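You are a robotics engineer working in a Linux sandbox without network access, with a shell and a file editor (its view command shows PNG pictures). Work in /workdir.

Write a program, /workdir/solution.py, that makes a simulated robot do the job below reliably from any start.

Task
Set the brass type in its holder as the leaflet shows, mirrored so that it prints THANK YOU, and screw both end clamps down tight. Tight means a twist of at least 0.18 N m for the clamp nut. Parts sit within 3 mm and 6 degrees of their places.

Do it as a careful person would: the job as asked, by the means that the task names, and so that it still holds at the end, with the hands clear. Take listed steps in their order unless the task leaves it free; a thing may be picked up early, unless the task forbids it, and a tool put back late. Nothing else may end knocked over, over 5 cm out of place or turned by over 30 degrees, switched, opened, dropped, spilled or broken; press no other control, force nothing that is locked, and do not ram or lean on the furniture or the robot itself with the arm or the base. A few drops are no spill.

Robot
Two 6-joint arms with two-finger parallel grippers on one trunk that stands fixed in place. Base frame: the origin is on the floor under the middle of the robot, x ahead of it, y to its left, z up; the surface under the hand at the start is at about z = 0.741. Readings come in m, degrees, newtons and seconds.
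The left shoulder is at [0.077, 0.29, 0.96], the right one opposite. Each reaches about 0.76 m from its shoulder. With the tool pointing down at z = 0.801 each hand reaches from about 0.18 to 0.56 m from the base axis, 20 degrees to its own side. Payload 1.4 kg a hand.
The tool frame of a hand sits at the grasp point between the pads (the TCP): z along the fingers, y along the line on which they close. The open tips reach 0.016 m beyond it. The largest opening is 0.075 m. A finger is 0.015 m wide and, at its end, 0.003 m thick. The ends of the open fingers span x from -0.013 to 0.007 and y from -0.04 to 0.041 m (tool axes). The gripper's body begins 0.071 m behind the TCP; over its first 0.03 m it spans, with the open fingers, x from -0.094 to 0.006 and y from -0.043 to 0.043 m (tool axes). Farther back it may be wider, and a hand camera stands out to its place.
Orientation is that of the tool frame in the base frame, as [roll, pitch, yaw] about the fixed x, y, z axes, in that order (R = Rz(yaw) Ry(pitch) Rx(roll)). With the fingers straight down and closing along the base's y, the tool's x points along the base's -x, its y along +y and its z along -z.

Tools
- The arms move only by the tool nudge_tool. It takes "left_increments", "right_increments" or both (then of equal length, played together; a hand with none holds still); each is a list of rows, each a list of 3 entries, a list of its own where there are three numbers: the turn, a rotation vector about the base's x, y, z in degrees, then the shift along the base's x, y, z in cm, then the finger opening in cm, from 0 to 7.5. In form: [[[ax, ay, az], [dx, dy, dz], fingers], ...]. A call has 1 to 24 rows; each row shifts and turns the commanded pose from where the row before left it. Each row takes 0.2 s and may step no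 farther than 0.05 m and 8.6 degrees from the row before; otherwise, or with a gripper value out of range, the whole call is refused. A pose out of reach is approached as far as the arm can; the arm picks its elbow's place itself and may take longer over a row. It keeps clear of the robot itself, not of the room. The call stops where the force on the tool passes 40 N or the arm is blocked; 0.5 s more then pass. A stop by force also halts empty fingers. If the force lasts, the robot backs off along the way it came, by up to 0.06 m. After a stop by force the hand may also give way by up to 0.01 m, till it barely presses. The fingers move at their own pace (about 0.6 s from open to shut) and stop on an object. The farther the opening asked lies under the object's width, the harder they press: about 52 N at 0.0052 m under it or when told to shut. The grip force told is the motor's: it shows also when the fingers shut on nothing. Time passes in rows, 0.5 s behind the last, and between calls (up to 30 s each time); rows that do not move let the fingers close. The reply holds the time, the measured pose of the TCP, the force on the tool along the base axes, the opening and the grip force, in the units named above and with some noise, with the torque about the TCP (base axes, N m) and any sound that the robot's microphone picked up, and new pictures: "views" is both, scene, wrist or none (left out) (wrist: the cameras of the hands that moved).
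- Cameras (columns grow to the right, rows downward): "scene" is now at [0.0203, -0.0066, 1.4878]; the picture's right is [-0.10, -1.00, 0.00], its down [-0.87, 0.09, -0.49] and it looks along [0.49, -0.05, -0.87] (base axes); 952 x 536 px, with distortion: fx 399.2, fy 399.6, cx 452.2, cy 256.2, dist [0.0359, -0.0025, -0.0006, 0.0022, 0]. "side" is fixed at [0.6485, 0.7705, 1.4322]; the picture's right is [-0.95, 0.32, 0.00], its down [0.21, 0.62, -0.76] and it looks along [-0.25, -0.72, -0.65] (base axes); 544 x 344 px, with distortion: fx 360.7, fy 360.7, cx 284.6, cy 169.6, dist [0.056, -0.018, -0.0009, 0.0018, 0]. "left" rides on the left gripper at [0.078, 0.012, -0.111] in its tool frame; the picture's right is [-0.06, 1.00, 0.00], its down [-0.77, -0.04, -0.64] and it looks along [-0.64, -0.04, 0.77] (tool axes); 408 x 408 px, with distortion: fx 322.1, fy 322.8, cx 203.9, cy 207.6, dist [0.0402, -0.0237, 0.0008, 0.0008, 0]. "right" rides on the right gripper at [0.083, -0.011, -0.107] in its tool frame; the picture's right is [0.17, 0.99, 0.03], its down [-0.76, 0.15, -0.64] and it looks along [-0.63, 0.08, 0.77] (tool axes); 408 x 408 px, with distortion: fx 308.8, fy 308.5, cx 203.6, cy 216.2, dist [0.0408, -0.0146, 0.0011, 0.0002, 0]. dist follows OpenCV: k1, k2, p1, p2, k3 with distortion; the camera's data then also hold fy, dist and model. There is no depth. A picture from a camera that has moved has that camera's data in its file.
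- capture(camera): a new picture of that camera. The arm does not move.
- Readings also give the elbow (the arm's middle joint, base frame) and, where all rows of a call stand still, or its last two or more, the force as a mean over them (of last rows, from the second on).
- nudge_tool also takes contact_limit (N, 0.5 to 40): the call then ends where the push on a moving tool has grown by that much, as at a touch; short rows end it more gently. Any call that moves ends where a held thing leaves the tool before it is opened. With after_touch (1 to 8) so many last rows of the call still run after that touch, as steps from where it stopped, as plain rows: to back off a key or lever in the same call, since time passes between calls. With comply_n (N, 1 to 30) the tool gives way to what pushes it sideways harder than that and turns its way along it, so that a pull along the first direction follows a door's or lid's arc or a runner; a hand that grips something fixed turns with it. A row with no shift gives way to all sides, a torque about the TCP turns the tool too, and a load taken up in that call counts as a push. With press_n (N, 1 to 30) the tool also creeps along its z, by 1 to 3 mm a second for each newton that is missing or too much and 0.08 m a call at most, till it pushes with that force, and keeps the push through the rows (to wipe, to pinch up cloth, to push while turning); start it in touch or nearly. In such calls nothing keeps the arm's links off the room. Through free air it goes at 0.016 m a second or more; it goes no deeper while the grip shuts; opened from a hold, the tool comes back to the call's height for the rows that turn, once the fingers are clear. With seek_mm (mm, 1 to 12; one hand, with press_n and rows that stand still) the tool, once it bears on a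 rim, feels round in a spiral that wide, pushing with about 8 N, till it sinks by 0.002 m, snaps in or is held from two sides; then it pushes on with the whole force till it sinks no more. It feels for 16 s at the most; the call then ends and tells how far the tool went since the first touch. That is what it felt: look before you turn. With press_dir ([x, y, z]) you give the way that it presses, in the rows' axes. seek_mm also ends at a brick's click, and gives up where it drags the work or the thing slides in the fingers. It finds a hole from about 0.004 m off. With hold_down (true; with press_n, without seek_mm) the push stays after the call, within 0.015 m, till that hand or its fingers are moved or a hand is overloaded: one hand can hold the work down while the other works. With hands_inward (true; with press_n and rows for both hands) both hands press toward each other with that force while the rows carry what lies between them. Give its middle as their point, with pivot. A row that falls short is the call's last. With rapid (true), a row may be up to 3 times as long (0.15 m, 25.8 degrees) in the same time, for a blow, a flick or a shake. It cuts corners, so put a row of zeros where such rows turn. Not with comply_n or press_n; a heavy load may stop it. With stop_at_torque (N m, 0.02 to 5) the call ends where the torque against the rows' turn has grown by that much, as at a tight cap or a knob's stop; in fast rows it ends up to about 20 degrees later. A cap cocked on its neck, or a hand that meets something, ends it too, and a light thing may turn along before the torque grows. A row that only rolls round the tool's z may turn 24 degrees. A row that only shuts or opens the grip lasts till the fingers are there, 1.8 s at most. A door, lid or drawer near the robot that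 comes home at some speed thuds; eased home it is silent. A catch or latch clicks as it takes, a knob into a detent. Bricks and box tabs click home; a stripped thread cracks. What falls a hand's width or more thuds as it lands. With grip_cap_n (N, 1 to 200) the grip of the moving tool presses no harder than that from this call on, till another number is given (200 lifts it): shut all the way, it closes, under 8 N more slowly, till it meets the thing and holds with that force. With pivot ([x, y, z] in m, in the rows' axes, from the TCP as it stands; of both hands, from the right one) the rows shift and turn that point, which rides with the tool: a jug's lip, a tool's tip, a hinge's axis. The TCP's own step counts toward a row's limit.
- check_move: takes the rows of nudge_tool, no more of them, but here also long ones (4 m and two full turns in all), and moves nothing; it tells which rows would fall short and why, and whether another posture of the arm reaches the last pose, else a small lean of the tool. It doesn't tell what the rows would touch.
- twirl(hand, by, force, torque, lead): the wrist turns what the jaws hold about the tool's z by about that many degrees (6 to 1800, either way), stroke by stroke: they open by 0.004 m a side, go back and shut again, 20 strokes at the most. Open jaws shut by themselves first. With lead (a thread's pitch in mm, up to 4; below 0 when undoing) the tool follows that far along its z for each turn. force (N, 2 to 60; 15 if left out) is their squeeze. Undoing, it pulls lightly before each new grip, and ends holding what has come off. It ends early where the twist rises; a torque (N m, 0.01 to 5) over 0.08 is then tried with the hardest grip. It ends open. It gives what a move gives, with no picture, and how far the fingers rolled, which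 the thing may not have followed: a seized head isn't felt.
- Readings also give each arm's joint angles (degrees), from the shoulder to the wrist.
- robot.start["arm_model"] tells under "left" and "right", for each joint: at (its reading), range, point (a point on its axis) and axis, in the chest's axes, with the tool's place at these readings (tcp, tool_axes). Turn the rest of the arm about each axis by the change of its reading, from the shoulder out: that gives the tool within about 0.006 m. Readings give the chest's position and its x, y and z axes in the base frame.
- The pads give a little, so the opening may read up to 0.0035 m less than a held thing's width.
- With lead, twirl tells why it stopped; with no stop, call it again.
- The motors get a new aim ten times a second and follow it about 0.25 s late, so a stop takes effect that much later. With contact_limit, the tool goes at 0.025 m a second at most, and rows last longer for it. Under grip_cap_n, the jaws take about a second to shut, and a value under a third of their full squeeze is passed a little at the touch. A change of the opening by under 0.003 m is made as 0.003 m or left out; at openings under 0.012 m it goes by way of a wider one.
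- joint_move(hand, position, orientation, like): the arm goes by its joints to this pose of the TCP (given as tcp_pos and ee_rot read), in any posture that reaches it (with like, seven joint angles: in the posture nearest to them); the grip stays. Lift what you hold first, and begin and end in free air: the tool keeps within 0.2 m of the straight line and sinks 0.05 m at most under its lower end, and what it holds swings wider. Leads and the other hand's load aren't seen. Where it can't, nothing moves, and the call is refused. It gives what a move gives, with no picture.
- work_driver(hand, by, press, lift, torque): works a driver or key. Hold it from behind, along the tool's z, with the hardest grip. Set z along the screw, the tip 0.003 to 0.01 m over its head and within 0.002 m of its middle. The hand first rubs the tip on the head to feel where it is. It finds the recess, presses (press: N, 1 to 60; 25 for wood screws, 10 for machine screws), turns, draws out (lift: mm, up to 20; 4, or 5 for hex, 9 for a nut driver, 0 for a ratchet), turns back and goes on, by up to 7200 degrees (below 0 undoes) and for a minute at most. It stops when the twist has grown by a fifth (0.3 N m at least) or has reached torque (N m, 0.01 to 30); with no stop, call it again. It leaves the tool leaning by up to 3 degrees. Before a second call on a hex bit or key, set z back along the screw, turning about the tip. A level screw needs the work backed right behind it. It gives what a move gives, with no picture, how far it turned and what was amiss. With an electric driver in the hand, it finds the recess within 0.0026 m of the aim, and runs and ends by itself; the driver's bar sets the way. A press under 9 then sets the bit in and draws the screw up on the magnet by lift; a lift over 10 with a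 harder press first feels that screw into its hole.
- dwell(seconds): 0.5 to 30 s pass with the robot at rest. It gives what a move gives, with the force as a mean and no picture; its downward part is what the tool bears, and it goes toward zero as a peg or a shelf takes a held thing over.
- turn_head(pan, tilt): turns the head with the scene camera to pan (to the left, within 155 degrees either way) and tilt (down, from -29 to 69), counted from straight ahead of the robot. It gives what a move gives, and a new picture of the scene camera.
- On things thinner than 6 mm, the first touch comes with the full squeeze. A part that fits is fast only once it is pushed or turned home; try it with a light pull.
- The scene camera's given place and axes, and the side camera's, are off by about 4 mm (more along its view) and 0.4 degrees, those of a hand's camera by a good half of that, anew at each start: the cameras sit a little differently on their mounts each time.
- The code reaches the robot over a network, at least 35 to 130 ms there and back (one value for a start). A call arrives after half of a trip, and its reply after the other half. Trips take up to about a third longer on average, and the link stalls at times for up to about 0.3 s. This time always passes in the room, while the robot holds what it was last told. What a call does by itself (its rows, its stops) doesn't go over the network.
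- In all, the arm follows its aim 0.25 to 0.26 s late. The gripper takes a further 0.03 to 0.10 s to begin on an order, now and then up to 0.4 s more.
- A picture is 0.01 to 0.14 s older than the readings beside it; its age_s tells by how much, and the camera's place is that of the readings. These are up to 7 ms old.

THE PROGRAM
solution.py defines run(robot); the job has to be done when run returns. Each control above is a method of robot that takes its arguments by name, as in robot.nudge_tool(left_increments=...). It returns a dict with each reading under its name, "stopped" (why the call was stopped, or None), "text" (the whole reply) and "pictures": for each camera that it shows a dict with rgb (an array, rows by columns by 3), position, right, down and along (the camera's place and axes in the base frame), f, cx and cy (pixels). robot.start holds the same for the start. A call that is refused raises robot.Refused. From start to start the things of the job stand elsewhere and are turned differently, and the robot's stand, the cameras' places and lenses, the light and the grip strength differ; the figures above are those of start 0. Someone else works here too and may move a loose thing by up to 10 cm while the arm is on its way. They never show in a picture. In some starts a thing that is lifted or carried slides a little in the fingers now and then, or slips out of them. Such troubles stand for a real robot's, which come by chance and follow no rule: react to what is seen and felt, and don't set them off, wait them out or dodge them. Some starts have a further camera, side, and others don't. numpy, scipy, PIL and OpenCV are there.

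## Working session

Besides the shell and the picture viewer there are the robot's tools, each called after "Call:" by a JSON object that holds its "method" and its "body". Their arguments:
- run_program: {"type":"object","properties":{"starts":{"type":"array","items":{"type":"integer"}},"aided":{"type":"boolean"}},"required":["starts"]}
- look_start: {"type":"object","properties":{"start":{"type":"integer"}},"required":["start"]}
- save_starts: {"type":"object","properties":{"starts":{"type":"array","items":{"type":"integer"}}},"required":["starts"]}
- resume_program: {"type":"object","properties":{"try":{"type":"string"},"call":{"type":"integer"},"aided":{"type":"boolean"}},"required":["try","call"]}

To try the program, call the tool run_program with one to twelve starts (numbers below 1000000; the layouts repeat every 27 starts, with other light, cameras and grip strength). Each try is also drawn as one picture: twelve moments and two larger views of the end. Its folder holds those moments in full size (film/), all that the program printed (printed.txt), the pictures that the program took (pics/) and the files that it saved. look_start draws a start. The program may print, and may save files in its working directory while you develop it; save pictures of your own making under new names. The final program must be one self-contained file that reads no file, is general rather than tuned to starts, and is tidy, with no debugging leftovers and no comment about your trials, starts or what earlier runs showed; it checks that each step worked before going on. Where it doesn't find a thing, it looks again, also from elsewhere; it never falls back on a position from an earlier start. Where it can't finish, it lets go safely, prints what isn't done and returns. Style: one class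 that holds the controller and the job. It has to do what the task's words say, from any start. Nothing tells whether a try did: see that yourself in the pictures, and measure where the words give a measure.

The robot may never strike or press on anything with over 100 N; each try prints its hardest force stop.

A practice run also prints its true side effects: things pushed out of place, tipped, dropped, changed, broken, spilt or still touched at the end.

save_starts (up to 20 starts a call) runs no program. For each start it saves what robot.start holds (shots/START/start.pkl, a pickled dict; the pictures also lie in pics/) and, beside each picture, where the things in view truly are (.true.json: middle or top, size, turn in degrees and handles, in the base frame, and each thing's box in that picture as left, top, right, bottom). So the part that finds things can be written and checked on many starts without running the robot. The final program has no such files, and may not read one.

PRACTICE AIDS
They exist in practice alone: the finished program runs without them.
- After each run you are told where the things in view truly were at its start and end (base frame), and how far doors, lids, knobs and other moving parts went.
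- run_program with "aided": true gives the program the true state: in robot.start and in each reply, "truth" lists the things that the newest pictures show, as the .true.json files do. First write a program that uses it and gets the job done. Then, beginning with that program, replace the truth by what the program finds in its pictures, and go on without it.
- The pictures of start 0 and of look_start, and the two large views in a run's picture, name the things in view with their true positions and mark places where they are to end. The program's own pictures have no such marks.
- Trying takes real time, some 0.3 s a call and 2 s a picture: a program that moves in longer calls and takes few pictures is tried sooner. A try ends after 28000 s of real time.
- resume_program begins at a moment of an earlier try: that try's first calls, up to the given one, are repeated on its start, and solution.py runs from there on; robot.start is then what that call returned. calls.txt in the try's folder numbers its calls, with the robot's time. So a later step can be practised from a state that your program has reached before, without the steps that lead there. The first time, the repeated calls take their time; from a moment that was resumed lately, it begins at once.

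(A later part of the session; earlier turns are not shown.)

```bash
cd /workdir; ls; ls runs | tail -12; cat runs/046_start1016/notes.txt | cut -c1-220 | head -150
```

```text
dev
pics
runs
shots
solution.py
src
src_039
start0
043_start1009
043_start1010
043_start1011
044_start1007
046_start1006
046_start1007
046_start1011
046_start1016
046_start1017
046_start1033
046_start1034
046_start1038
[0] CHECKPOINT prepare 
[3]     fit holder 0.96 331 [-1.6 -1.  -2.2  2.  -0.2 -0.3]
[4]     mount 1.0 [-2.7  1.7 -1.7  0.   0.  -0. ]
[6]     mount 0.96 [-0.1 -0.   0.1  0.   0.   0. ]
[6]     fit holder 0.99 284 [-9.1  9.  -6.8 -1.9  1.2 -3.1]
[8]     mount 1.0 [0. 0. 0. 0. 0. 0.]
[8]     fit holder 1.00 118 [ 0.8  0.1  0.7 -0.5 -0.  -0.1]
[10]     mount 1.0 [-0. -0.  0. -0. -0.  0.]
[10]     fit holder 0.99 226 [ 1.   2.6  0.1 -0.1 -0.3 -0.2]
[13]     mount 1.0 [ 1.8  1.  -5.9  0.1  0.  -0. ]
[15]     mount 0.99 [-0.1  0.   0.1  0.1  0.   0. ]
[15]     fit holder 0.99 326 [-8.5  7.3  4.   1.5  1.9  0.1]
[17]     mount 0.95 [ 0. -0. -0.  0.  0.  0.]
[17]     fit holder 1.00 152 [ 0.2 -0.1 -1.  -0.3 -0.2 -0. ]
[19]     mount 1.0 [-0.   0.   0.1  0.   0.   0. ]
[19]     fit holder 0.98 233 [-1.2 -1.2 -0.7 -0.6  0.3  0.2]
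[19] CHECKPOINT gather 
[24]     mount 0.99 [-0.  0.  0.  0. -0.  0.]
[24]     fit holder 1.00 213 [ 0.6 -0.3  1.1  0.1 -0.  -0. ]
[24]    recognise [422. -10.] [('A', 1.0, 0.97), ('H (toppled, 0)', 0.79, 0.76), ('heart (toppled, 0)', 0.76, 0.72), ('K (toppled, 1)', 0.78, 0.79), ('K (toppled, 2)', 0.76, 0.7), ('N (toppled, 2)', 0.77, 0.68), ('A (top
[24]     fit recognise A 0.97 99 [0. 0. 0. 0. 0. 0.]
[26]     mount 1.0 [-0.  0. -0.  0.  0.  0.]
[26]     fit holder 1.00 84 [-1.7  0.9 -0.3 -1.2 -0.1  0.1]
[26]    recognise [586. -16.] [('T', 0.98, 0.88), ('H (toppled, 0)', 0.79, 0.87), ('heart (toppled, 0)', 0.7, 0.53), ('K (toppled, 1)', 0.79, 0.94), ('K (toppled, 2)', 0.7, 0.5), ('N (toppled, 2)', 0.71, 0.55), ('O (topp
[26]     fit recognise T 0.88 91 [0. 0. 0. 0. 0. 0.]
[28]    recognise [606. -64.] [('heart', 1.01, 0.96), ('H (toppled, 0)', 0.79, 0.85), ('heart (toppled, 0)', 0.82, 0.95), ('K (toppled, 1)', 0.78, 0.81), ('K (toppled, 2)', 0.77, 0.98), ('N (toppled, 2)', 0.79, 0.89), ('
[28]     fit recognise heart 0.96 82 [0. 0. 0. 0. 0. 0.]
[30]    recognise [628. -98.] [('K', 0.9, 0.94), ('U (toppled, 2)', 0.78, 0.6), ('H (toppled, 0)', 0.81, 0.91), ('Y (toppled, 2)', 0.78, 0.68), ('Y (toppled, 1)', 0.81, 0.95), ('K (toppled, 1)', 0.82, 0.97), ('U (toppled
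[30]     fit recognise K 0.94 103 [0. 0. 0. 0. 0. 0.]
[32]    recognise [ 682. -122.] [('clamp', 0.92, 0.96)]
[32]     fit recognise clamp 0.96 108 [0. 0. 0. 0. 0. 0.]
[34]     fit holder 1.00 164 [ 0.4 -0.3  2.2 -0.1  0.1 -0.1]
[34]    recognise [ 464. -134.] [('O', 0.97, 0.99), ('O', 0.97, 1.0), ('O', 0.97, 0.72), ('O', 0.97, 0.7), ('O', 0.97, 0.7), ('O', 0.97, 0.82), ('O', 0.97, 0.86), ('O', 0.97, 0.81), ('O', 0.97, 0.83), ('O', 0.97, 0.73), 
[34]     fit recognise O 1.00 117 [0. 0. 0. 0. 0. 0.]
[36]     fit holder 0.93 57 [-0.8  1.7  0.4 -0.1 -0.1 -0. ]
[36]    recognise [ 534. -184.] [('clamp', 0.9, 0.98), ('H (toppled, 0)', 0.7, 0.47), ('Y (toppled, 0)', 0.7, 0.61), ('N (toppled, 0)', 0.7, 0.61), ('U (toppled, 0)', 0.7, 0.49)]
[36]     fit recognise clamp 0.98 108 [0. 0. 0. 0. 0. 0.]
[40]     mount 0.99 [ 0.  0.  0.  0. -0.  0.]
[40]     fit holder 0.99 184 [-1.2 -0.4  0.5  0.1  0.3  0.3]
[40]    recognise [422.  72.] [('nut', 0.92, 1.0), ('H (toppled, 0)', 0.69, 0.61), ('Y (toppled, 1)', 0.69, 0.62), ('Y (toppled, 0)', 0.69, 0.62), ('N (toppled, 0)', 0.69, 0.62), ('U (toppled, 1)', 0.69, 0.66), ('H (topp
[40]     fit recognise nut 1.00 48 [0. 0. 0. 0. 0. 0.]
[42]     mount 1.0 [ 0. -0.  0. -0. -0.  0.]
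[42]     fit holder 1.00 180 [-0.4 -1.3 -1.1  0.  -0.1 -0.1]
[42]    recognise [416. 126.] [('Y', 0.99, 0.96), ('U (toppled, 2)', 0.71, 0.87), ('H (toppled, 0)', 0.75, 0.88), ('Y (toppled, 2)', 0.71, 0.85), ('Y (toppled, 1)', 0.76, 1.0), ('Y (toppled, 0)', 0.76, 1.0), ('N (toppled
[42]     fit recognise Y 0.96 83 [0. 0. 0. 0. 0. 0.]
[44]     mount 1.0 [-0. -0.  0.  0. -0.  0.]
[44]     fit holder 0.99 72 [-1.6 -2.4 -2.5  0.1  0.1 -0. ]
[44]    recognise [330. 128.] [('nut', 0.92, 1.0), ('H (toppled, 0)', 0.69, 0.6), ('N (toppled, 0)', 0.68, 0.65), ('U (toppled, 1)', 0.69, 0.64), ('H (toppled, 1)', 0.69, 0.62), ('U (toppled, 0)', 0.69, 0.64), ('N (toppl
[44]     fit recognise nut 1.00 48 [0. 0. 0. 0. 0. 0.]
[46]     fit holder 1.00 54 [-0.3 -0.9 -0.5  0.2  0.1  0. ]
[46]    recognise [358. 242.] [('N', 1.02, 0.91), ('U (toppled, 2)', 0.72, 0.76), ('H (toppled, 0)', 0.79, 0.89), ('N (toppled, 2)', 0.72, 0.74), ('N (toppled, 0)', 0.78, 0.89), ('U (toppled, 1)', 0.79, 0.9), ('H (topple
[46]     fit recognise N 0.91 111 [0. 0. 0. 0. 0. 0.]
[48]    recognise [622. 388.] [('U', 1.0, 0.91), ('U (toppled, 2)', 0.78, 0.82), ('H (toppled, 0)', 0.79, 0.92), ('U (toppled, 1)', 0.79, 0.92), ('H (toppled, 1)', 0.79, 0.92), ('U (toppled, 0)', 0.79, 0.92), ('H (topple
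[48]     fit recognise U 0.91 99 [0. 0. 0. 0. 0. 0.]
[50]    recognise [436. 404.] [('H', 0.99, 0.92), ('H (toppled, 0)', 0.78, 0.89), ('H (toppled, 1)', 0.78, 0.85), ('H (toppled, 2)', 0.77, 0.85)]
[50]     fit recognise H 0.92 104 [0. 0. 0. 0. 0. 0.]
[53] MOVE clamp right 75.0 47.0 -2.0 False 9.23
[56]     fit track clamp 1.00 108 [-0.9  0.  -0.4  0.1 -0.1  0.4]
[58]     fit track clamp 0.98 108 [-0.4 -0.8  0.  -0.1 -0.3 -0.2]
[58]      lower [-0.9 -0.1  7.1] [ 0.4  1.   0.  -0.4 -0.5 -0.3]
[59]      lower [-2.3 -0.2  2.6] [ 0.4  1.  -0.5 -0.2 -0.6 -0.4]
[60]      lower [-2.5 -0.4  0.1] [ 0.4  0.7 -0.1 -0.8 -0.7 -0.3]
[61]      lower [-0.1 -0.4  1.6] [ 0.4  0.7 -0.1 -0.4 -0.7 -0.2]
[62]      lower [-0.1 -0.4  1.6] [ 0.4  0.9 -0.2 -0.5 -0.8 -0.2]
[63]   grasp error [-2.4  0.1 -0.6 -0.2 -0.3 -0.3]
[64]   width 52.9 50.6
[64] SETBACK the clamp was not gripped
[64] CHECKPOINT gather 
[72]    recognise [ 680. -120.] [('clamp', 0.91, 0.99)]
[72]     fit recognise clamp 0.99 108 [0. 0. 0. 0. 0. 0.]
[75] MOVE clamp right 75.0 47.0 0.0 False 9.21
[78]     fit track clamp 1.00 108 [-1.3 -0.1 -0.6  0.2 -0.1  0.5]
[80]     fit track clamp 0.94 108 [ 0.1 -0.4  0.2  0.2 -0.3 -0.3]
[80]      lower [-2.   0.7  5.7] [ 0.5  1.3 -0.9  0.4 -0.4 -0.2]
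[81]      lower [-4.2  1.3 -0.2] [ 0.5  1.1 -1.3  0.4  0.1 -0.2]
[82]      lower [0.4 0.8 2.4] [ 0.4  0.8 -0.4  0.3  0.  -0.1]
[83]      lower [0.3 0.8 2.2] [ 0.4  0.9 -0.3  0.2  0.2 -0.1]
[84]      lower [0.3 0.9 2.1] [ 0.4  1.  -0.3 -0.   0.4 -0.1]
[85]   grasp error [-1.1  0.3 -0.7  0.6 -0.1 -0.5]
[86]   width 53.3 50.6
[86] SETBACK the clamp was not gripped
[86] CHECKPOINT gather 
[94]    recognise [ 680. -120.] [('clamp', 0.91, 0.97)]
[94]     fit recognise clamp 0.97 108 [0. 0. 0. 0. 0. 0.]
[97] MOVE clamp right 75.0 47.0 0.0 False 9.2
[100]     fit track clamp 1.00 108 [-1.4  0.1 -0.5  0.1 -0.2  0.5]
[102]     fit track clamp 0.97 108 [-0.1 -0.4  0.4  0.  -0.1  0.3]
[102]      lower [ 0.3 -0.   8.3] [ 0.5  1.1 -0.3 -0.3 -0.4 -0.3]
[103]      lower [ 0.1 -0.3  6.5] [ 0.5  1.1 -0.1 -0.4 -0.5 -0.4]
[104]      lower [1.1 0.2 6.8] [ 0.4  1.2 -0.3 -0.1 -0.6 -0.4]
[105]      lower [1.  0.3 5.6] [ 0.4  1.4 -0.6  0.3 -0.5 -0.4]
[106]      lower [-0.4  1.5  0.9] [ 0.4  1.  -0.5  0.4 -0.1 -0.3]
[107]      lower [-1.5  0.6 -2.9] [ 0.4  0.9 -0.7  0.3  0.2 -0.3]
[108]      lower [-0.8  0.2 -2.5] [ 0.4  0.8 -0.3 -0.   0.2 -0.3]
[108]   grasp error [ 2.2  0.5  1.2 -0.   0.2  0.2]
[109]   width 52.9 50.6
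[109] SETBACK the clamp was not gripped
[109] CHECKPOINT gather 
[117]    recognise [ 684. -122.] [('clamp', 0.91, 0.98)]
[117]     fit recognise clamp 0.98 108 [0. 0. 0. 0. 0. 0.]
[120] MOVE clamp right 75.0 47.0 -2.0 False 9.22
[123]     fit track clamp 1.00 108 [-2.2 -0.5 -0.4  0.   0.   0.7]
[125]     fit track clamp 0.94 108 [ 0.4 -1.   0.2  0.2 -0.3 -0.3]
[125]      lower [-0.7  0.2  6.2] [ 0.4  0.8  0.4 -0.6 -0.6 -0.1]
[126]      lower [-0.9  0.1  4.7] [ 0.4  0.9  0.2 -0.6 -0.6 -0.1]
[127]      lower [-1.2  0.3  2.4] [ 0.4  0.9 -0.  -0.5 -0.5 -0. ]
[128]      lower [-2.7  0.5 -2.8] [ 0.4  0.6 -0.1 -0.7 -0.5 -0. ]
[129]      lower [-0.3  0.1 -1. ] [ 0.4  0.6  0.  -0.5 -0.2 -0.1]
[129]   grasp error [ 0.8  0.2  0.5 -0.1  0.2 -0.3]
[130]   width 52.9 50.6
[130] SETBACK the clamp was not gripped
[130] CHECKPOINT gather 
[138]    recognise [ 684. -122.] [('clamp', 0.91, 0.97)]
[138]     fit recognise clamp 0.97 108 [0. 0. 0. 0. 0. 0.]
[141] MOVE clamp right 75.0 47.0 0.0 False 9.16
[144]     fit track clamp 1.00 108 [-1.1  0.  -0.2  0.2 -0.2  0.5]
[146]     fit track clamp 0.94 108 [ 0.1 -0.6  0.2 -0.  -0.3 -0.2]
[146]      lower [0.3 0.7 6.9] [ 0.4  0.9  0.4 -0.5 -0.6 -0.4]
[147]      lower [0.2 0.8 6.2] [ 0.4  1.1  0.2 -0.3 -0.2 -0.3]
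[148]      lower [-1.   0.6  2.7] [ 0.4  0.9  0.3 -0.5 -0.1 -0.4]
[149]      lower [-2.6  0.8 -2.8] [ 0.4  0.7 -0.1 -0.4  0.1 -0.3]
[150]      lower [-1.6  0.3 -2.3] [ 0.4  0.6  0.2 -0.8  0.2 -0.1]
[151]      lower [-0.2 -0.2 -1.8] [ 0.4  0.5  0.5 -0.8  0.1 -0.2]
[151]   grasp error [ 1.5 -0.   1.   0.2  0.3 -0.1]
[152]   width 52.9 50.6
[152] SETBACK the clamp was not gripped
[152] CHECKPOINT gather 
[160]    recognise [ 682. -120.] [('clamp', 0.91, 0.97)]
[160]     fit recognise clamp 0.97 108 [0. 0. 0. 0. 0. 0.]
[163] MOVE clamp right 75.0 47.0 0.0 False 9.13
[166]     fit track clamp 1.00 108 [-0.9  0.6 -0.3  0.1 -0.2  0.6]
[168]     fit track clamp 0.94 108 [-0.  -0.4  0.4 -0.2 -0.2 -0.1]
[168]      lower [-1.8  0.6  3. ] [ 0.5  0.9 -0.8 -0.2 -0.5 -0.1]
[169]      lower [0.3 0.6 4.3] [ 0.5  1.  -0.6 -0.3 -0.1 -0.1]
[170]      lower [0.4 0.6 3.5] [ 0.5  1.  -0.4 -0.5  0.1 -0.1]
[171]      lower [0.2 0.6 2.3] [ 0.5  1.  -0.4 -0.5  0.2 -0.1]
[172]      lower [ 1.7 -0.2  1.9] [ 0.5  1.  -0.5  0.   0.1 -0. ]
[173]      lower [1.9 0.3 1.1] [ 0.4  1.1 -0.4  0.1  0.  -0.1]
[174]      lower [ 0.1  0.3 -3. ] [ 0.4  0.8 -0.2 -0.2  0.  -0. ]
[174]   grasp error [ 2.   0.3  2.2  0.1  0.1 -0.5]
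[175]   width 52.9 50.6
[175] SETBACK the clamp was not gripped
[175] CHECKPOINT gather 
[183]    recognise [ 682. -120.] [('clamp', 0.91, 0.97)]
[183]     fit recognise clamp 0.97 108 [0. 0. 0. 0. 0. 0.]
[186] MOVE clamp right 75.0 47.0 0.0 False 9.16
[189]     fit track clamp 1.00 108 [-1.1  0.1  0.3  0.  -0.3  0.1]
[191]     fit track clamp 0.96 108 [ 0.2 -1.1  0.3  0.2 -0.3 -0.4]
[191]      lower [-2.1  0.5  6. ] [ 0.6  1.3 -0.4 -0.2  0.6  0.3]
[192]      lower [-3.1  0.6  2.2] [ 0.6  1.  -0.2 -0.7  0.7  0.3]
```

```bash
cd /workdir; cat src/68_job.py
```

```text
    # ------------------------------------------------------------ handling a part

    def confirm(self, arm, part):
        planned = self.place_of(part)
        if not self.spot(arm, part):
            self.forget(part)
            raise Setback(f"the {part.name} is not where it was")
        if abs(between(planned, self.place_of(part))[5]) > 9 * DEG:
            raise Setback(f"the {part.name} is turned otherwise than it seemed")

    def close_on(self, arm, part, heading):
        """Shuts the fingers and checks the part by its width, which alone tells for sure how the O is turned."""
        self.set_fingers(arm, 0)
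        self.say("  width", arm.width * 1e3, span(part.name, heading) * 1e3)
        misfit, crosswise = (abs(arm.width + PAD_GIVE - span(part.name, heading + turn)) for turn in (0, 90 * DEG))
        if part.name == "O" and crosswise < 1 * MM:
            self.belief.mean[part.slots[3]] += 90 * DEG
            raise Setback("the O stands a quarter turn from how it seemed")
        if misfit > (16 * MM if part.name == STRAY else 8 * MM if part.name in TOPPLED else 2 * MM):
            self.forget(part)
            raise Setback(f"the {part.name} was not gripped")

    def pick(self, part, move):
        """Comes down on the part by steps, with a look at each, grips it and lifts it."""
        arm, grasp = move.arm, grasp_pose(part.name, move.heading, move.lean, move.offset)
        self.say("MOVE", part.name, move.arm.hand, move.heading / DEG, move.lean / DEG, move.offset * 1e3, move.final, move.effort)
        self.use(arm)
        self.travel(arm, shifted(self.place_of(part) @ grasp, 30 * MM * EZ), opening_for(part.name, move.heading))
        self.confirm(arm, part)
        self.glide(arm, shifted(self.place_of(part) @ grasp, 7 * MM * EZ), 0.2)
        self.spot(arm, part)
        self.lower(arm, self.place_of(part) @ grasp)
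        self.say("  grasp error", between(self.place_of(part) @ grasp, self.tool(arm)) * U6)
        self.close_on(arm, part, squared(part.name, move.heading))
        self.learn_grip(arm, part)
        self.say("  moved by closing", self.offset(arm, self.place_of(part)) * U6)
        self.glide(arm, self.raised(self.tool(arm)))

    def carried(self, arm, place):
        """The tool's pose that puts the held part in this place."""
        return place @ inverse(arm.grip)

    def offset(self, arm, place):
        """How far the held part is from this place, in the place's axes."""
        return between(place, self.tool(arm) @ arm.grip)

    def steer(self, arm, place):
        self.lower(arm, self.carried(arm, place), arm.grip[:3, 3])

    def touch_down(self, arm, place):
        """Lowers the held part on to the place till something bears it; gives its offset from there."""
        self.steer(arm, shifted(place, -7 * MM * EZ))
        self.say("  touched down", self.offset(arm, place) * U6)
        return self.offset(arm, place)

    def ease(self, arm):
        """Takes the strain off the joints, so that the hand does not spring away when it opens."""
        self.drive(arm, [arm.joints + (arm.command - arm.joints).clip(*arm.lag[::-1])])

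    def open_up(self, arm):
        self.ease(arm)
        arm.held = None
        self.set_fingers(arm, arm.width + 12 * MM)

    def let_go(self, arm, level):
        """Leaves the held part standing on this level above the bench; True if it is then seen there."""
        part, place = arm.held, self.tool(arm) @ arm.grip
        part.level = level
        self.relocate(part.slots, place, 1.5 * MM, 3 * DEG)
        self.open_up(arm)
        self.glide(arm, shifted(self.tool(arm), 30 * MM * EZ), 0.2)
        view = self.look(arm)
        self.see_holder(view)
        return self.track(view, part) or self.inspect(part)

    def check_approach(self, arm):
        view = self.look(arm)
        self.see_grip(arm, view)
        self.see_holder(view)

    def set_down(self, arm, place, doubt=2 * MM):
        """Carries the held part to a place on the bench and feels its way down the last bit."""
        self.travel(arm, self.carried(arm, shifted(place, 25 * MM * EZ)))
        self.check_approach(arm)
        self.glide(arm, self.carried(arm, shifted(place, doubt * EZ)), 0.15)
        self.touch_down(arm, place)

    def put_down(self, arm, place):
        self.set_down(arm, place, 14 * MM if arm.held.name == STRAY else 2 * MM)
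        self.let_go(arm, 0.0)

    def sweep(self, part, move):
        """Pushes a part along the bench and sees where it has got to."""
        arm, planned = move.arm, self.middle_of(part)
        self.say("SWEEP", part.name, arm.hand, polar_of(arm.chain, move.start) * [1 / DEG, 1e3, 1e3, 1 / DEG, 1 / DEG, 1 / DEG], move.shift * 1e3, move.gain * 1e3)
        self.use(arm)
        self.travel(arm, shifted(move.start, 30 * MM * EZ), 0)
        self.confirm(arm, part)
        self.glide(arm, shifted(move.start, self.middle_of(part) - planned + 5 * MM * EZ), 0.2)
        self.spot(arm, part)
        start, end = (shifted(tool, self.middle_of(part) - planned) for tool in (move.start, move.end))
        self.lower(arm, start)
        self.glide(arm, end, 0.12)
        self.say("  swept", mismatch(end, self.tool(arm)) * U6)
        self.glide(arm, shifted(end, -8 * MM * unit(move.shift)), 0.12)
        self.belief.mean[part.slots[:2]] += move.shift[:2]
        self.inspect(part)

    def roll(self, part, move):
        """Tips a toppled type on to its next face; a zigzag of such rolls brings up all its faces in turn."""
        arm, lie, self.zigzag = move.arm, TOPPLED[part.name], -self.zigzag
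        rolled = tipping(part.name, -90 * DEG) @ upright((lie.size[0] + lie.size[2]) / 2 * EX, self.zigzag)
        self.pick(part, move)
        place = self.place_of(part) @ tipping(part.name, ROLL_ANGLE) @ rolled
        part.name, arm.grip, arm.looks = lie.rolled, arm.grip @ rolled, arm.looks @ rolled
        self.put_down(arm, place)
        self.identify(part)

    def turn_over(self, nut, move):
        """Tips an upturned nut on to its rim and then, without letting it roll out of the fingers, on to its collar."""
        arm = move.arm
        self.pick(nut, move)
        place = self.place_of(nut) @ upright(0, move.heading)
        self.set_down(arm, place @ tipping("nut", ROLL_ANGLE) @ upright(0, -move.heading))
        self.open_up(arm)
        tool = place @ grasp_pose("nut", 0, ROLL_LEAN, NUT_RADIUS + NUT_HEIGHT - ROLL_INSET)
        self.glide(arm, shifted(self.tool(arm), 8 * MM * EZ))
        self.glide(arm, shifted(tool, 8 * MM * EZ))
        self.lower(arm, tool)
        self.close_on(arm, nut, 0)
        on_rim, flat = (place @ tipping("nut", angle - 90 * DEG) @ pose(2 * NUT_RADIUS * EX)
                        for angle in (0, ROLL_ANGLE))
        nut.name, arm.held = "nut", nut
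        arm.grip = inverse(self.tool(arm)) @ on_rim @ pose(-NUT_HEIGHT * EZ)
        arm.looks = np.array([arm.mount @ arm.grip])
        self.put_down(arm, flat)
        self.identify(nut)

    def seat(self, step, back=0.0, height=0.0, turn=0.0):
        """A step's seat, or a place to its left and above it."""
        return self.holder() @ shifted(step.seat, (-back, 0, height)) @ upright(0, turn)

    def come_over(self, arm, step, turn, back=0.0):
        """Brings the held part from well above its seat past its neighbour's top and down to the rim."""
        above, near = (self.seat(step, step.way_in + back, height - step.seat[2, 3], turn)
                       for height in (46 * MM, 30 * MM))
        self.travel(arm, self.carried(arm, above))
        self.check_approach(arm)
        self.glide(arm, self.carried(arm, near), 0.15)
        self.check_approach(arm)
        self.say("  over", self.offset(arm, self.seat(step, turn=turn)) * U6)
        for height in (25 * MM, 19.5 * MM) if step.way_in else ():
            self.steer(arm, self.seat(step, step.way_in + back, height, turn))
        self.steer(arm, self.seat(step, step.way_in / 4 + back, step.rim + 1.5 * MM, turn))

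    def leave_seated(self, arm, step):
        part = arm.held
        if self.let_go(arm, PLATE_THICKNESS + BEVEL) and self.sits(step, part):
            step.part = part

    def set_type(self, step, move):
        """Sets the held type down between the rails, and lifts it a little anew till it is close to its neighbour."""
        arm, inside, grounded, misses = move.arm, False, False, 0
        for attempt in range(len(TYPE_RETRIES)):
            back = 0.0 if inside else TYPE_RETRIES[misses]
            if inside:
                hop = [self.seat(step, 0, height, move.turn) for height in (7 * MM, 5 * MM)]
                self.follow(arm, [self.carried(arm, place) for place in hop], 0.1)
            else:
                self.come_over(arm, step, move.turn, back)
            inside = self.touch_down(arm, self.seat(step, back, 0, move.turn))[2] < 3 * MM
            if not inside:
                misses += 1
                continue
            self.ease(arm)
            self.check_approach(arm)
            self.say("  eased", self.offset(arm, self.seat(step)) * U6)
            if not grounded or self.offset(arm, self.seat(step))[2] < 0:
                self.ground(arm, self.seat(step)[2, 3])
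                grounded = True
            self.say("  grounded", self.offset(arm, self.seat(step)) * U6)
            if abs(self.offset(arm, self.seat(step))[0]) < (1.2 + 0.15 * attempt) * MM:
                return self.leave_seated(arm, step)
        raise Setback(f"the {step.name} did not go into its seat")

    def set_clamp(self, step, move):
        """Slips the held clamp over its stud; a landing on the stud's top tells better where the clamp is."""
        arm, doubt = move.arm, 5 * MM
        for back in CLAMP_RETRIES:
            self.come_over(arm, step, move.turn, back)
            height = self.touch_down(arm, self.seat(step, back, 0, move.turn))[2]
            if height < 3 * MM:
                self.ground(arm, self.seat(step)[2, 3])
                return self.leave_seated(arm, step)
            if step.rim - doubt < height < step.rim - 0.5 * MM:
                self.ground(arm, self.seat(step)[2, 3] + step.rim - 0.5 * MM)
            if height < step.rim:
                doubt = 2 * MM
        raise Setback("the clamp did not go on to its stud")

    def sits(self, step, part, tolerance=2.5 * MM):
        error = between(self.seat(step), self.place_of(part))
        self.say("SITS", part.name, error * U6)
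        turn = 0 if part.name == "nut" else wrap(error[5], np.pi if part.name in REVERSIBLE else 2 * np.pi)
        return np.linalg.norm(error[:3]) < tolerance and abs(turn) < 5 * DEG

    # ------------------------------------------------------------ the nuts

    def stroke(self, arm, step, tool, sweep):
        """Turns the gripped nut clockwise from this pose of the tool; True once it is tight."""
        def along(angle):
            return shifted(turned(tool, -angle * EZ, self.seat(step)[:3, 3]), -angle * THREAD_LEAD * EZ)

        def progress():
            return sweep / 2 - mismatch(along(sweep / 2), self.tool(arm))[5]

        for _ in range(10):
            angles = np.linspace(progress(), sweep, 30)[1:]
            if angles[0] > sweep - 5 * DEG or self.follow(arm, map(along, angles), 0.8, stop_at_torque=SNUG_TORQUE):
                break
            twists = []
            for angle in np.arange(progress(), sweep, 3 * DEG)[1:]:
                self.drive(arm, [self.joints_for(arm, along(angle))] * 2)
                twists.append(arm.twist)
                self.say("   twist", (step.turned + angle) / DEG, (angle - progress()) / DEG, arm.twist * 100)
                if any(len(twists) >= count and min(twists[-count:]) > least for count, least in TIGHT):
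                    self.say("TIGHT", (step.turned + progress()) / DEG, np.array(twists) * 100)
                    return True
                if len(twists) > 1 and max(twists[-2:]) < 0.14:
                    break
        step.turned += progress()
        self.say("  stroke", step.turned / DEG, mismatch(along(sweep), self.tool(arm)) * U6, arm.twist, arm.width * 1e3)
        return False

    def start_nut(self, step, move):
        """Sets the held nut on its stud and turns it till a light pull shows that the thread has taken it."""
        arm, nut = move.arm, move.arm.held
        for _ in range(8):
            self.come_over(arm, step, move.turn)
            if np.linalg.norm(self.touch_down(arm, self.seat(step, 0, step.rim, move.turn))[:2]) > 1.5 * MM:
                continue
            step.turned = 0.0
            self.stroke(arm, step, self.carried(arm, self.seat(step, 0, step.rim - 3 * MM, move.turn)), move.sweep)
            before = self.tool(arm)
            self.glide(arm, shifted(before, 9 * MM * EZ), 0.1)
            self.say("  pulled", mismatch(before, self.tool(arm)) * U6)
            if self.tool(arm)[2, 3] < before[2, 3] + 4 * MM:
                step.part, nut.level = nut, PLATE_THICKNESS + step.seat[2, 3]
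                self.relocate(nut.slots, self.seat(step), 1 * MM, np.pi)
                self.open_up(arm)
                return
        raise Setback("the thread did not take the nut")

    def tighten(self, step):
        """Screws the started nut down, stroke by stroke."""
        move = self.plan_strokes(step)
        arm, grasp = move.arm, grasp_pose("nut", move.heading, move.lean, 0)
        self.say("STROKES", arm.hand, move.heading / DEG, move.lean / DEG, move.sweep / DEG)

        def grasping(turn=0.0):
            return self.seat(step, 0, max(THREAD_LENGTH - step.turned * THREAD_LEAD, 0) + 0.5 * MM, turn) @ grasp

        self.use(arm)
        self.travel(arm, shifted(grasping(), 15 * MM * EZ), opening_for("nut", 0))
        self.see_holder(self.look(arm))
        self.glide(arm, grasping(), 0.15)
        for count in range(int(1.5 * THREAD_LENGTH / THREAD_LEAD / move.sweep)):
            self.say("  regrip", mismatch(grasping(), self.tool(arm)) * U6)
            self.set_fingers(arm, 0)
            if abs(arm.width + PAD_GIVE - 2 * NUT_RADIUS) > 2 * MM:
                raise Setback("the nut was not gripped")
            tight = self.stroke(arm, step, grasping(), move.sweep)
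            self.open_up(arm)
            if tight:
                return
            if count % 3 == 1:
                self.see_holder(self.look(arm))
            self.follow(arm, [grasping(turn) for turn in np.linspace(-move.sweep, 0, 30)[1:]])
        raise Setback("the nut did not get tight")

    # ------------------------------------------------------------ the job

    def loose(self):
        return [part for part in self.lying() if part.name and all(part is not step.part for step in self.steps)]

    def free_hands(self):
        """Puts down what a hand still holds and opens its fingers."""
        for arm in self.arms:
            if arm.held and arm.width > 8 * MM:
                place, spots = self.tool(arm) @ arm.grip, self.stages(arm.held)
                if not spots:
                    raise Setback(f"there is no free spot for the {arm.held.name}")
                spot = min(spots, key=lambda spot: np.linalg.norm(spot - place[:3, 3]))
                self.put_down(arm, upright(spot, yaw_of(place)))
            elif arm.opening == 0:
                self.forget(arm.held)
                self.open_up(arm)

    def shift(self, part, move):
        """Makes a planned move to another spot of the bench; False if there is none."""
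        if move:
            self.pick(part, move)
            self.put_down(move.arm, move.place)
        return bool(move)

    def set_aside(self, part):
        """Moves a part to a free spot near the robot; False if it cannot be gripped where it is."""
        seats = {step.name: self.seat(step) for step in self.steps}
        return self.shift(part, self.plan(part, seats[kind_of(part.name)], at_once=False))

    def clear_round(self, part, radius):
        """Takes the nearest of a part's neighbours away; False if none within the radius can be moved."""
        others = {np.linalg.norm(self.middle_of(other) - self.middle_of(part)): other for other in self.loose()}
        return any(self.set_aside(others[distance]) for distance in sorted(others) if 0 < distance < radius)

    def get_at(self, part):
        """Makes room round a part that cannot be gripped, or pushes it to a better place."""
        if self.clear_round(part, 0.05):
            return
        move = self.plan_sweep(part)
        if move:
            self.sweep(part, move)
        elif not self.clear_round(part, 0.2):
            self.forget(part)
            raise Setback(f"there is no way to grip the {part.name}")

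    def rescue(self):
        """Takes a part that has fallen where it cannot be recognised to a free spot; False if none is seen.

        A nut or a clamp may be standing on edge, so it is put down aslant and falls flat.
        """
        first, bench = self.first_view, self.chart(self.look_with_head(self.first_view.direction))
        eye, earlier = first.pose[:3, 3], bench_map(first, first.camera(self.belief.mean), bench.points[0, 0, 2])
        for point, level in itertools.product(loose_things(bench, changes(bench, earlier)), LEDGES):
            self.say("RESCUE", point * 1e3, level * 1e3)
            depth = (self.bench() + level + 7 * MM - eye[2]) / (point - eye)[2]
            part = self.add_part(STRAY, eye + depth * (point - eye), level)
            self.forget(part)
            move = self.plan(part, self.place_of(part), at_once=False)
            if move:
                self.pick(part, move)
                tilt = 0 if set(self.missing()) & set(ROW) else 35 * DEG
                axis = rotation(move.heading * EZ) @ (EX if move.arm.width < 14 * MM else EY)
                self.put_down(move.arm, move.place @ pose(0, rotation(tilt * axis)))
                return True
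        return False

    def take_stock(self):
        """Looks for the parts that are missing."""
        if self.missing():
            self.survey()
        if self.missing() and self.rescue():
            self.survey()

    def gather(self):
        """Brings one of the far parts nearer; True if none is left."""
        self.take_stock()
        part = min((part for part in self.loose() if self.remoteness(self.middle_of(part)) > FAR),
                   key=lambda part: self.remoteness(self.middle_of(part)), default=None)
        if part and not self.set_aside(part):
            self.get_at(part)
        return part is None

    def stand_up(self, part):
        """Makes the next move that brings a part that has fallen over nearer to standing on its foot."""
        move = self.plan_roll(part)
        if move.final:
            (self.turn_over if part.name == UPTURNED else self.roll)(part, move)
        elif not self.shift(part, self.plan(part, move.place)):
            self.get_at(part)

    def fetch(self, step, parts):
        """Takes the handiest of the parts to the step's seat, or a move nearer to that."""
        moves = [(part, self.plan(part, self.seat(step))) for part in parts]
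        part, move = min(moves, key=lambda pair: pair[1].effort if pair[1] else np.inf)
        if move and move.final:
            self.pick(part, move)
            {"nut": self.start_nut, "clamp": self.set_clamp}.get(step.name, self.set_type)(step, move)
        elif not self.shift(part, move):
            self.get_at(part)

    def candidates(self, step):
        """The loose parts that suit a step, or else those that have fallen over."""
        return ([part for part in self.loose() if part.name == step.name]
                or [part for part in self.loose() if part.name not in STOCK])

    def advance(self, step):
        """Makes the next move of a step; True once the step is done."""
        if step.part is None:
            self.take_stock()
            parts = self.candidates(step)
            if not parts:
                raise Setback(f"the {step.name} was not found")
            if parts[0].name == step.name:
                self.fetch(step, parts)
            else:
                self.stand_up(parts[0])
        if step.part and step.name == "nut":
            self.tighten(step)
        return step.part is not None

    def persist(self, action, *arguments):
        """Repeats an action, beginning anew after each setback, till it tells that it is done."""
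        setbacks = 0
        for _ in range(32):
            self.checkpoint(action.__name__ + " " + " ".join(step.name for step in arguments))
            try:
                self.free_hands()
                if action(*arguments):
                    return True
            except (Setback, self.robot.Refused) as setback:
                self.say("SETBACK", setback)
                print(f"Setback: {setback}")
                setbacks += 1
                if setbacks == 10:
                    break
        return False

    def prepare(self):
        if self.room is None:
            self.find_holder()
        for arm in self.arms:
            self.calibrate(arm)
        return True

    def proofread(self):
        """Looks the finished row over; a step whose part has left its seat no longer counts as done."""
        for step in self.steps:
            part = step.part
            self.relocate(part.slots, self.place_of(part), 1.5 * MM, 3 * DEG)
            step.done = any(self.track(view, part) and self.sits(step, part, 3 * MM) for view in self.views(part))
        return True

    def stand_back(self):
        for arm in self.arms:
            self.park(arm)
        return True

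    def abandon(self):
        """With no way left to tidy up, sets down what is held right below the hand and lifts the hands clear."""
        for arm in self.arms:
            with suppress(Setback, self.robot.Refused):
                if arm.held:
                    place = self.tool(arm) @ arm.grip
                    self.touch_down(arm, shifted(place, (self.bench() - place[2, 3]) * EZ))
                    self.open_up(arm)
                self.glide(arm, self.raised(self.tool(arm)))

    def work(self):
        if self.persist(self.prepare):
            self.persist(self.gather)
            for step in self.steps:
                step.done = self.persist(self.advance, step)
                if not step.done:
                    break
            else:
                self.persist(self.proofread)
        if not self.persist(self.stand_back):
            self.abandon()
        undone = [step.name for step in self.steps if not step.done]
        print("Not done: " + ", ".join(undone) if undone else "The type is set and both clamps are tight.")
```

```bash
cd /workdir; cat src/25_grasp.py; cat src/50_settings.py
```

```text
# ---------------------------------------------------------------- grasps and the room that they need

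HEADINGS = np.arange(24) * 15 * DEG
LEANS = np.array([5, 15, 22, 29, 36, 42, 47, 51, 53, 55]) * DEG
SWEEP_BANKS = np.array([55, 50, 45]) * DEG
# A part to be rolled is taken with this lean, so far behind its front, and tipped till it settles by itself.
ROLL_LEAN, ROLL_INSET, ROLL_ANGLE = 47 * DEG, 12.5 * MM, 78 * DEG
LEEWAY = 13 * MM
OFFSETS = np.array([0, -2, 2, -4, 4, -5.5, 5.5, -7]) * MM
# Ground plans as rows of middle x and y, half length and width, rounding and height.
PLANS = {**{name: [(0, 0, TYPE_WIDTH[name] / 2, TYPE_DEPTH / 2, 0, TYPE_HEIGHT)] for name in ROW},
         **{name: [(0, 0, *lie.size[:2] / 2, 0, lie.size[2])] for name, lie in TOPPLED.items()},
         "clamp": [(CLAMP_MIDDLE, 0, CLAMP_TAIL - CLAMP_MIDDLE, CLAMP_WIDTH / 2, 0, CLAMP_HEIGHT)],
         **{name: [(0, 0, 0, 0, NUT_RADIUS, NUT_HEIGHT)] for name in ROUND},
         None: [(0, 0, 0, 0, 14 * MM, TYPE_HEIGHT)],
         "holder": [(0, 0, PLATE_END, PLATE_SIDE, 0, 0), (0, 0, TAB_END, TAB_SIDE, 0, -2 * MM),
                    *((0, side * RAIL_MIDDLE, RAIL_END, RAIL_MIDDLE - RAIL_INSIDE, 0, RAIL_HEIGHT) for side in (-1, 1)),
                    *((side * STUD_PLACE, 0, 0, 0, STUD_RADIUS, STUD_HEIGHT) for side in (-1, 1))]}


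def spaced(start, end, spacing):
    return np.linspace(start, end, 2 + int(np.abs(end - start).max() / spacing))


def skin(points, spacing):
    """Points all over the sides of a body that tapers from its first four corners to its last four."""
    rings = spaced(points[[0, 1, 3, 2]], points[[4, 5, 7, 6]], spacing)
    return np.vstack([spaced(a, b, spacing)[1:] for ring in rings for a, b in zip(ring, np.roll(ring, 1, 0))])


FINGER_SKIN = np.vstack([skin(FINGER_PIECES[0], 3.5 * MM), skin(FINGER_PIECES[1][[0, 1, 2, 3, 4, 6, 8, 10]], 12 * MM)])
PALM_SKIN = skin(MM * corners((-96, 7), (-48, 48), (-56, -100)), 25 * MM)
CAMERA_SKIN = skin(MM * corners((-20, 20), (-13, 13), (-20, 0)), 7 * MM)
WRIST_SKIN = skin(MM * corners((-145, 0), (-35, 35), (-135, -260)), 40 * MM)


def hand_skin(mount, *openings):
    fingers = [(FINGER_SKIN + opening / 2 * EY) * [1, side, 1] for opening in openings for side in (-1, 1)]
    return np.vstack([*fingers, PALM_SKIN, apply(inverse(mount), CAMERA_SKIN)])


def ground_plan(name, place):
    """A thing's ground plan in the base frame, with its yaw added to each row."""
    plan = np.array(PLANS[name])
    plan[:, [0, 1, 5]] = apply(place, plan[:, [0, 1, 5]])
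    return np.c_[plan, np.full(len(plan), yaw_of(place))]


def gap_to(plan, points):
    """The least distance from the points to the things of a ground plan."""
    offsets = (points[:, None, :2] - plan[:, :2]) @ [1, 1j] * np.exp(-1j * plan[:, 6])
    outside = np.abs([offsets.real, offsets.imag]) - plan[:, 2:4].T[:, None]
    aside = np.hypot(*outside.clip(0)) + outside.max(0).clip(None, 0) - plan[:, 4]
    return np.maximum(aside, points[:, 2:] - plan[:, 5]).min(initial=1)


def squared(name, heading):
    """The nearest heading at which the fingers lie flat on the part."""
    return heading if name in ROUND else heading - wrap(heading, 90 * DEG)


def span(name, heading):
    """How wide a part is between fingers of this heading."""
    return 2 * NUT_RADIUS if name in ROUND else np.ptp(SHAPES[name].box @ rotation(heading * EZ)[:, 1])


def grasp_pose(name, heading, lean, offset):
    """The tool's pose in the part's frame, with the fingertips moved forward from its middle by the offset."""
    axes, middle = tool_axes(heading, lean), 0
    if name == "clamp":
        middle = CLAMP_MIDDLE if abs(np.sin(heading)) > 0.7 else -3 * MM
    lowest = np.array([min(lean / (45 * DEG), 1) * 6 * MM, 0, TIP])
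    height = (RAIL_HEIGHT + 2.3 * MM if name in ROW else 2.8 * MM) + (6 * MM - lowest[0]) * np.sin(lean)
    return pose(middle * EX + rotation(heading * EZ) @ [offset, 0, height] - axes @ lowest, axes)


def sweep_pose(body, heading, bank):
    """The tool's pose with the flank on the camera's side against a part, and the tips a little past its middle."""
    axes, middle = tool_axes(heading, 0, bank), body[::2].mean(0)
    past = 0.55 * np.ptp(body[:, 2]) * unit(axes[:, 2] * [1, 1, 0])
    behind = (((body - middle) @ axes[:, 0]).min() - 6 * MM) * axes[:, 0]
    return pose(middle + past + behind + 5.5 * MM * EZ - TIP * axes[:, 2], axes)


def tipping(name, angle):
    """A part's pose in its own frame once it is tipped by this angle over its edge on the +x side."""
    return turned(np.eye(4), angle * EY, SHAPES[name].box[-1, 0] * EX)


def squeezed(name, grip):
    """A part's pose in the tool's frame once the closing fingers have squared and centred it."""
    middle = apply(grip, SHAPES[name].box.mean(0))
    across = grip[1, :3] * [1, 1, 0]
    across = unit(across if name in ROUND else across * (np.abs(across) == np.abs(across).max()))
    normal = grip[:3, :3] @ across
    turn = unit(np.cross(normal, EY)) * np.arccos(np.clip(normal[1], -1, 1))
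    return shifted(turned(grip, turn, middle), -middle[1] * EY)


def offsets_for(name):
    return OFFSETS[:1] if name in ROUND else OFFSETS


def opening_for(name, heading):
    return span(name, heading) + LEEWAY * (2 if name == STRAY else 1)


def clockwise_room(efforts):
    """For each grasp in a table of efforts, how far its heading can turn clockwise through possible grasps."""
    runs = np.cumprod([np.roll(efforts < np.inf, count, 1) for count in range(14)], 0)
    return runs[1:].sum(0) * HEADINGS[1]


# ---------------------------------------------------------------- settings

FULL_OPENING, PAD_GIVE = 75 * MM, 1 * MM
MOST_ROWS = 24
TRAVEL_HEIGHT = 85 * MM
# How far each joint's command must lead it while it turns up and while it turns down.
FRICTION_LAG = np.array([[0.44, 0.55, 0.2, 0.25, 0.35, 0.3], [-0.44, -0.9, -0.3, -0.2, -0.4, -0.3]]) * DEG
MOUNT_SPREAD = np.diag([2 * MM, 2 * MM, 3 * MM, 0.12 * DEG, 0.12 * DEG, 0.12 * DEG]) ** 2
HEAD_DIRECTIONS = ((0, 58), (18, 52), (-18, 52), (0, 68))
# From where a hand looks at the holder: the distance along it, the height and the heading in degrees.
CALIBRATION_VIEWS = ((0.06, 0.15, 0), (0.1, 0.12, 60), (0, 0.1, -50), (0.08, 0.09, -70), (0.1, 0.13, 20))
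THREAD_LENGTH, THREAD_LEAD = 5.5 * MM, 1 * MM / (2 * np.pi)
SNUG_TORQUE = 0.16
# A nut is tight once so many small turns in a row have each taken more than this twist.
TIGHT = ((2, 0.33), (7, 0.22))
STOCK = (*ROW, "clamp", "clamp", "nut", "nut")
# Farther than this from both arms, the hand's camera comes so low in a grasp that the set row would be in its way.
FAR = 0.625
STRETCHED = 40 * DEG
CARD_SLOPE, STAND_FRONT = 0.52, 0.172
# The levels above the bench on which a fallen part may lie.
LEDGES = (0, PLATE_THICKNESS + BEVEL, PLATE_THICKNESS + RAIL_HEIGHT, PLATE_THICKNESS + BEVEL + TYPE_HEIGHT)
# How far to the left a type and a clamp come down after each time that they have landed on something.
TYPE_RETRIES = np.array([0, 0, 1, 2, 3, 3, 3, 3, 3, 3]) * MM
CLAMP_RETRIES = np.array([0, 0, 1.2, -1.2, 0, 2.4, -2.4, 0, 1.2, -1.2]) * MM
STAGES = ((0.33, 0), (0.39, 0.2), (0.39, -0.2))
# How far a part may shift and turn in the fingers unnoticed, in the tool's axes.
GRIP_SIGMA = np.array([1.2 * MM, 0.15 * MM, 1.2 * MM, 0.4 * DEG, 3 * DEG, 0.4 * DEG])


def leaflet():
    """The steps in their order.

    Each names the part, its seat on the holder, the height of the rim that it must pass and how far to the left
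    it keeps while it passes its neighbour's top.
    """
    def step(name, seat, rim, way_in=0.0):
        return Record(name=name, seat=seat, rim=rim, way_in=way_in, part=None, turned=0.0, done=False)

    def fastening(side, way_in):
        seat, rim = upright((side * STUD_PLACE, 0, BEVEL), 0 if side > 0 else np.pi), STUD_HEIGHT - BEVEL
        return [step("clamp", seat, rim, way_in), step("nut", shifted(seat, CLAMP_HEIGHT * EZ), THREAD_LENGTH)]

    steps, edge = fastening(1, 0), STUD_PLACE - CLAMP_NOSE
    gap = (2 * edge - sum(TYPE_WIDTH.values())) / (len(ROW) + 1)
    for name in ROW:
        edge -= TYPE_WIDTH[name] + gap
        steps.append(step(name, pose((edge + TYPE_WIDTH[name] / 2, 0, BEVEL)), RAIL_HEIGHT - BEVEL, 3.5 * MM))
    return steps + fastening(-1, 2 * MM)
```

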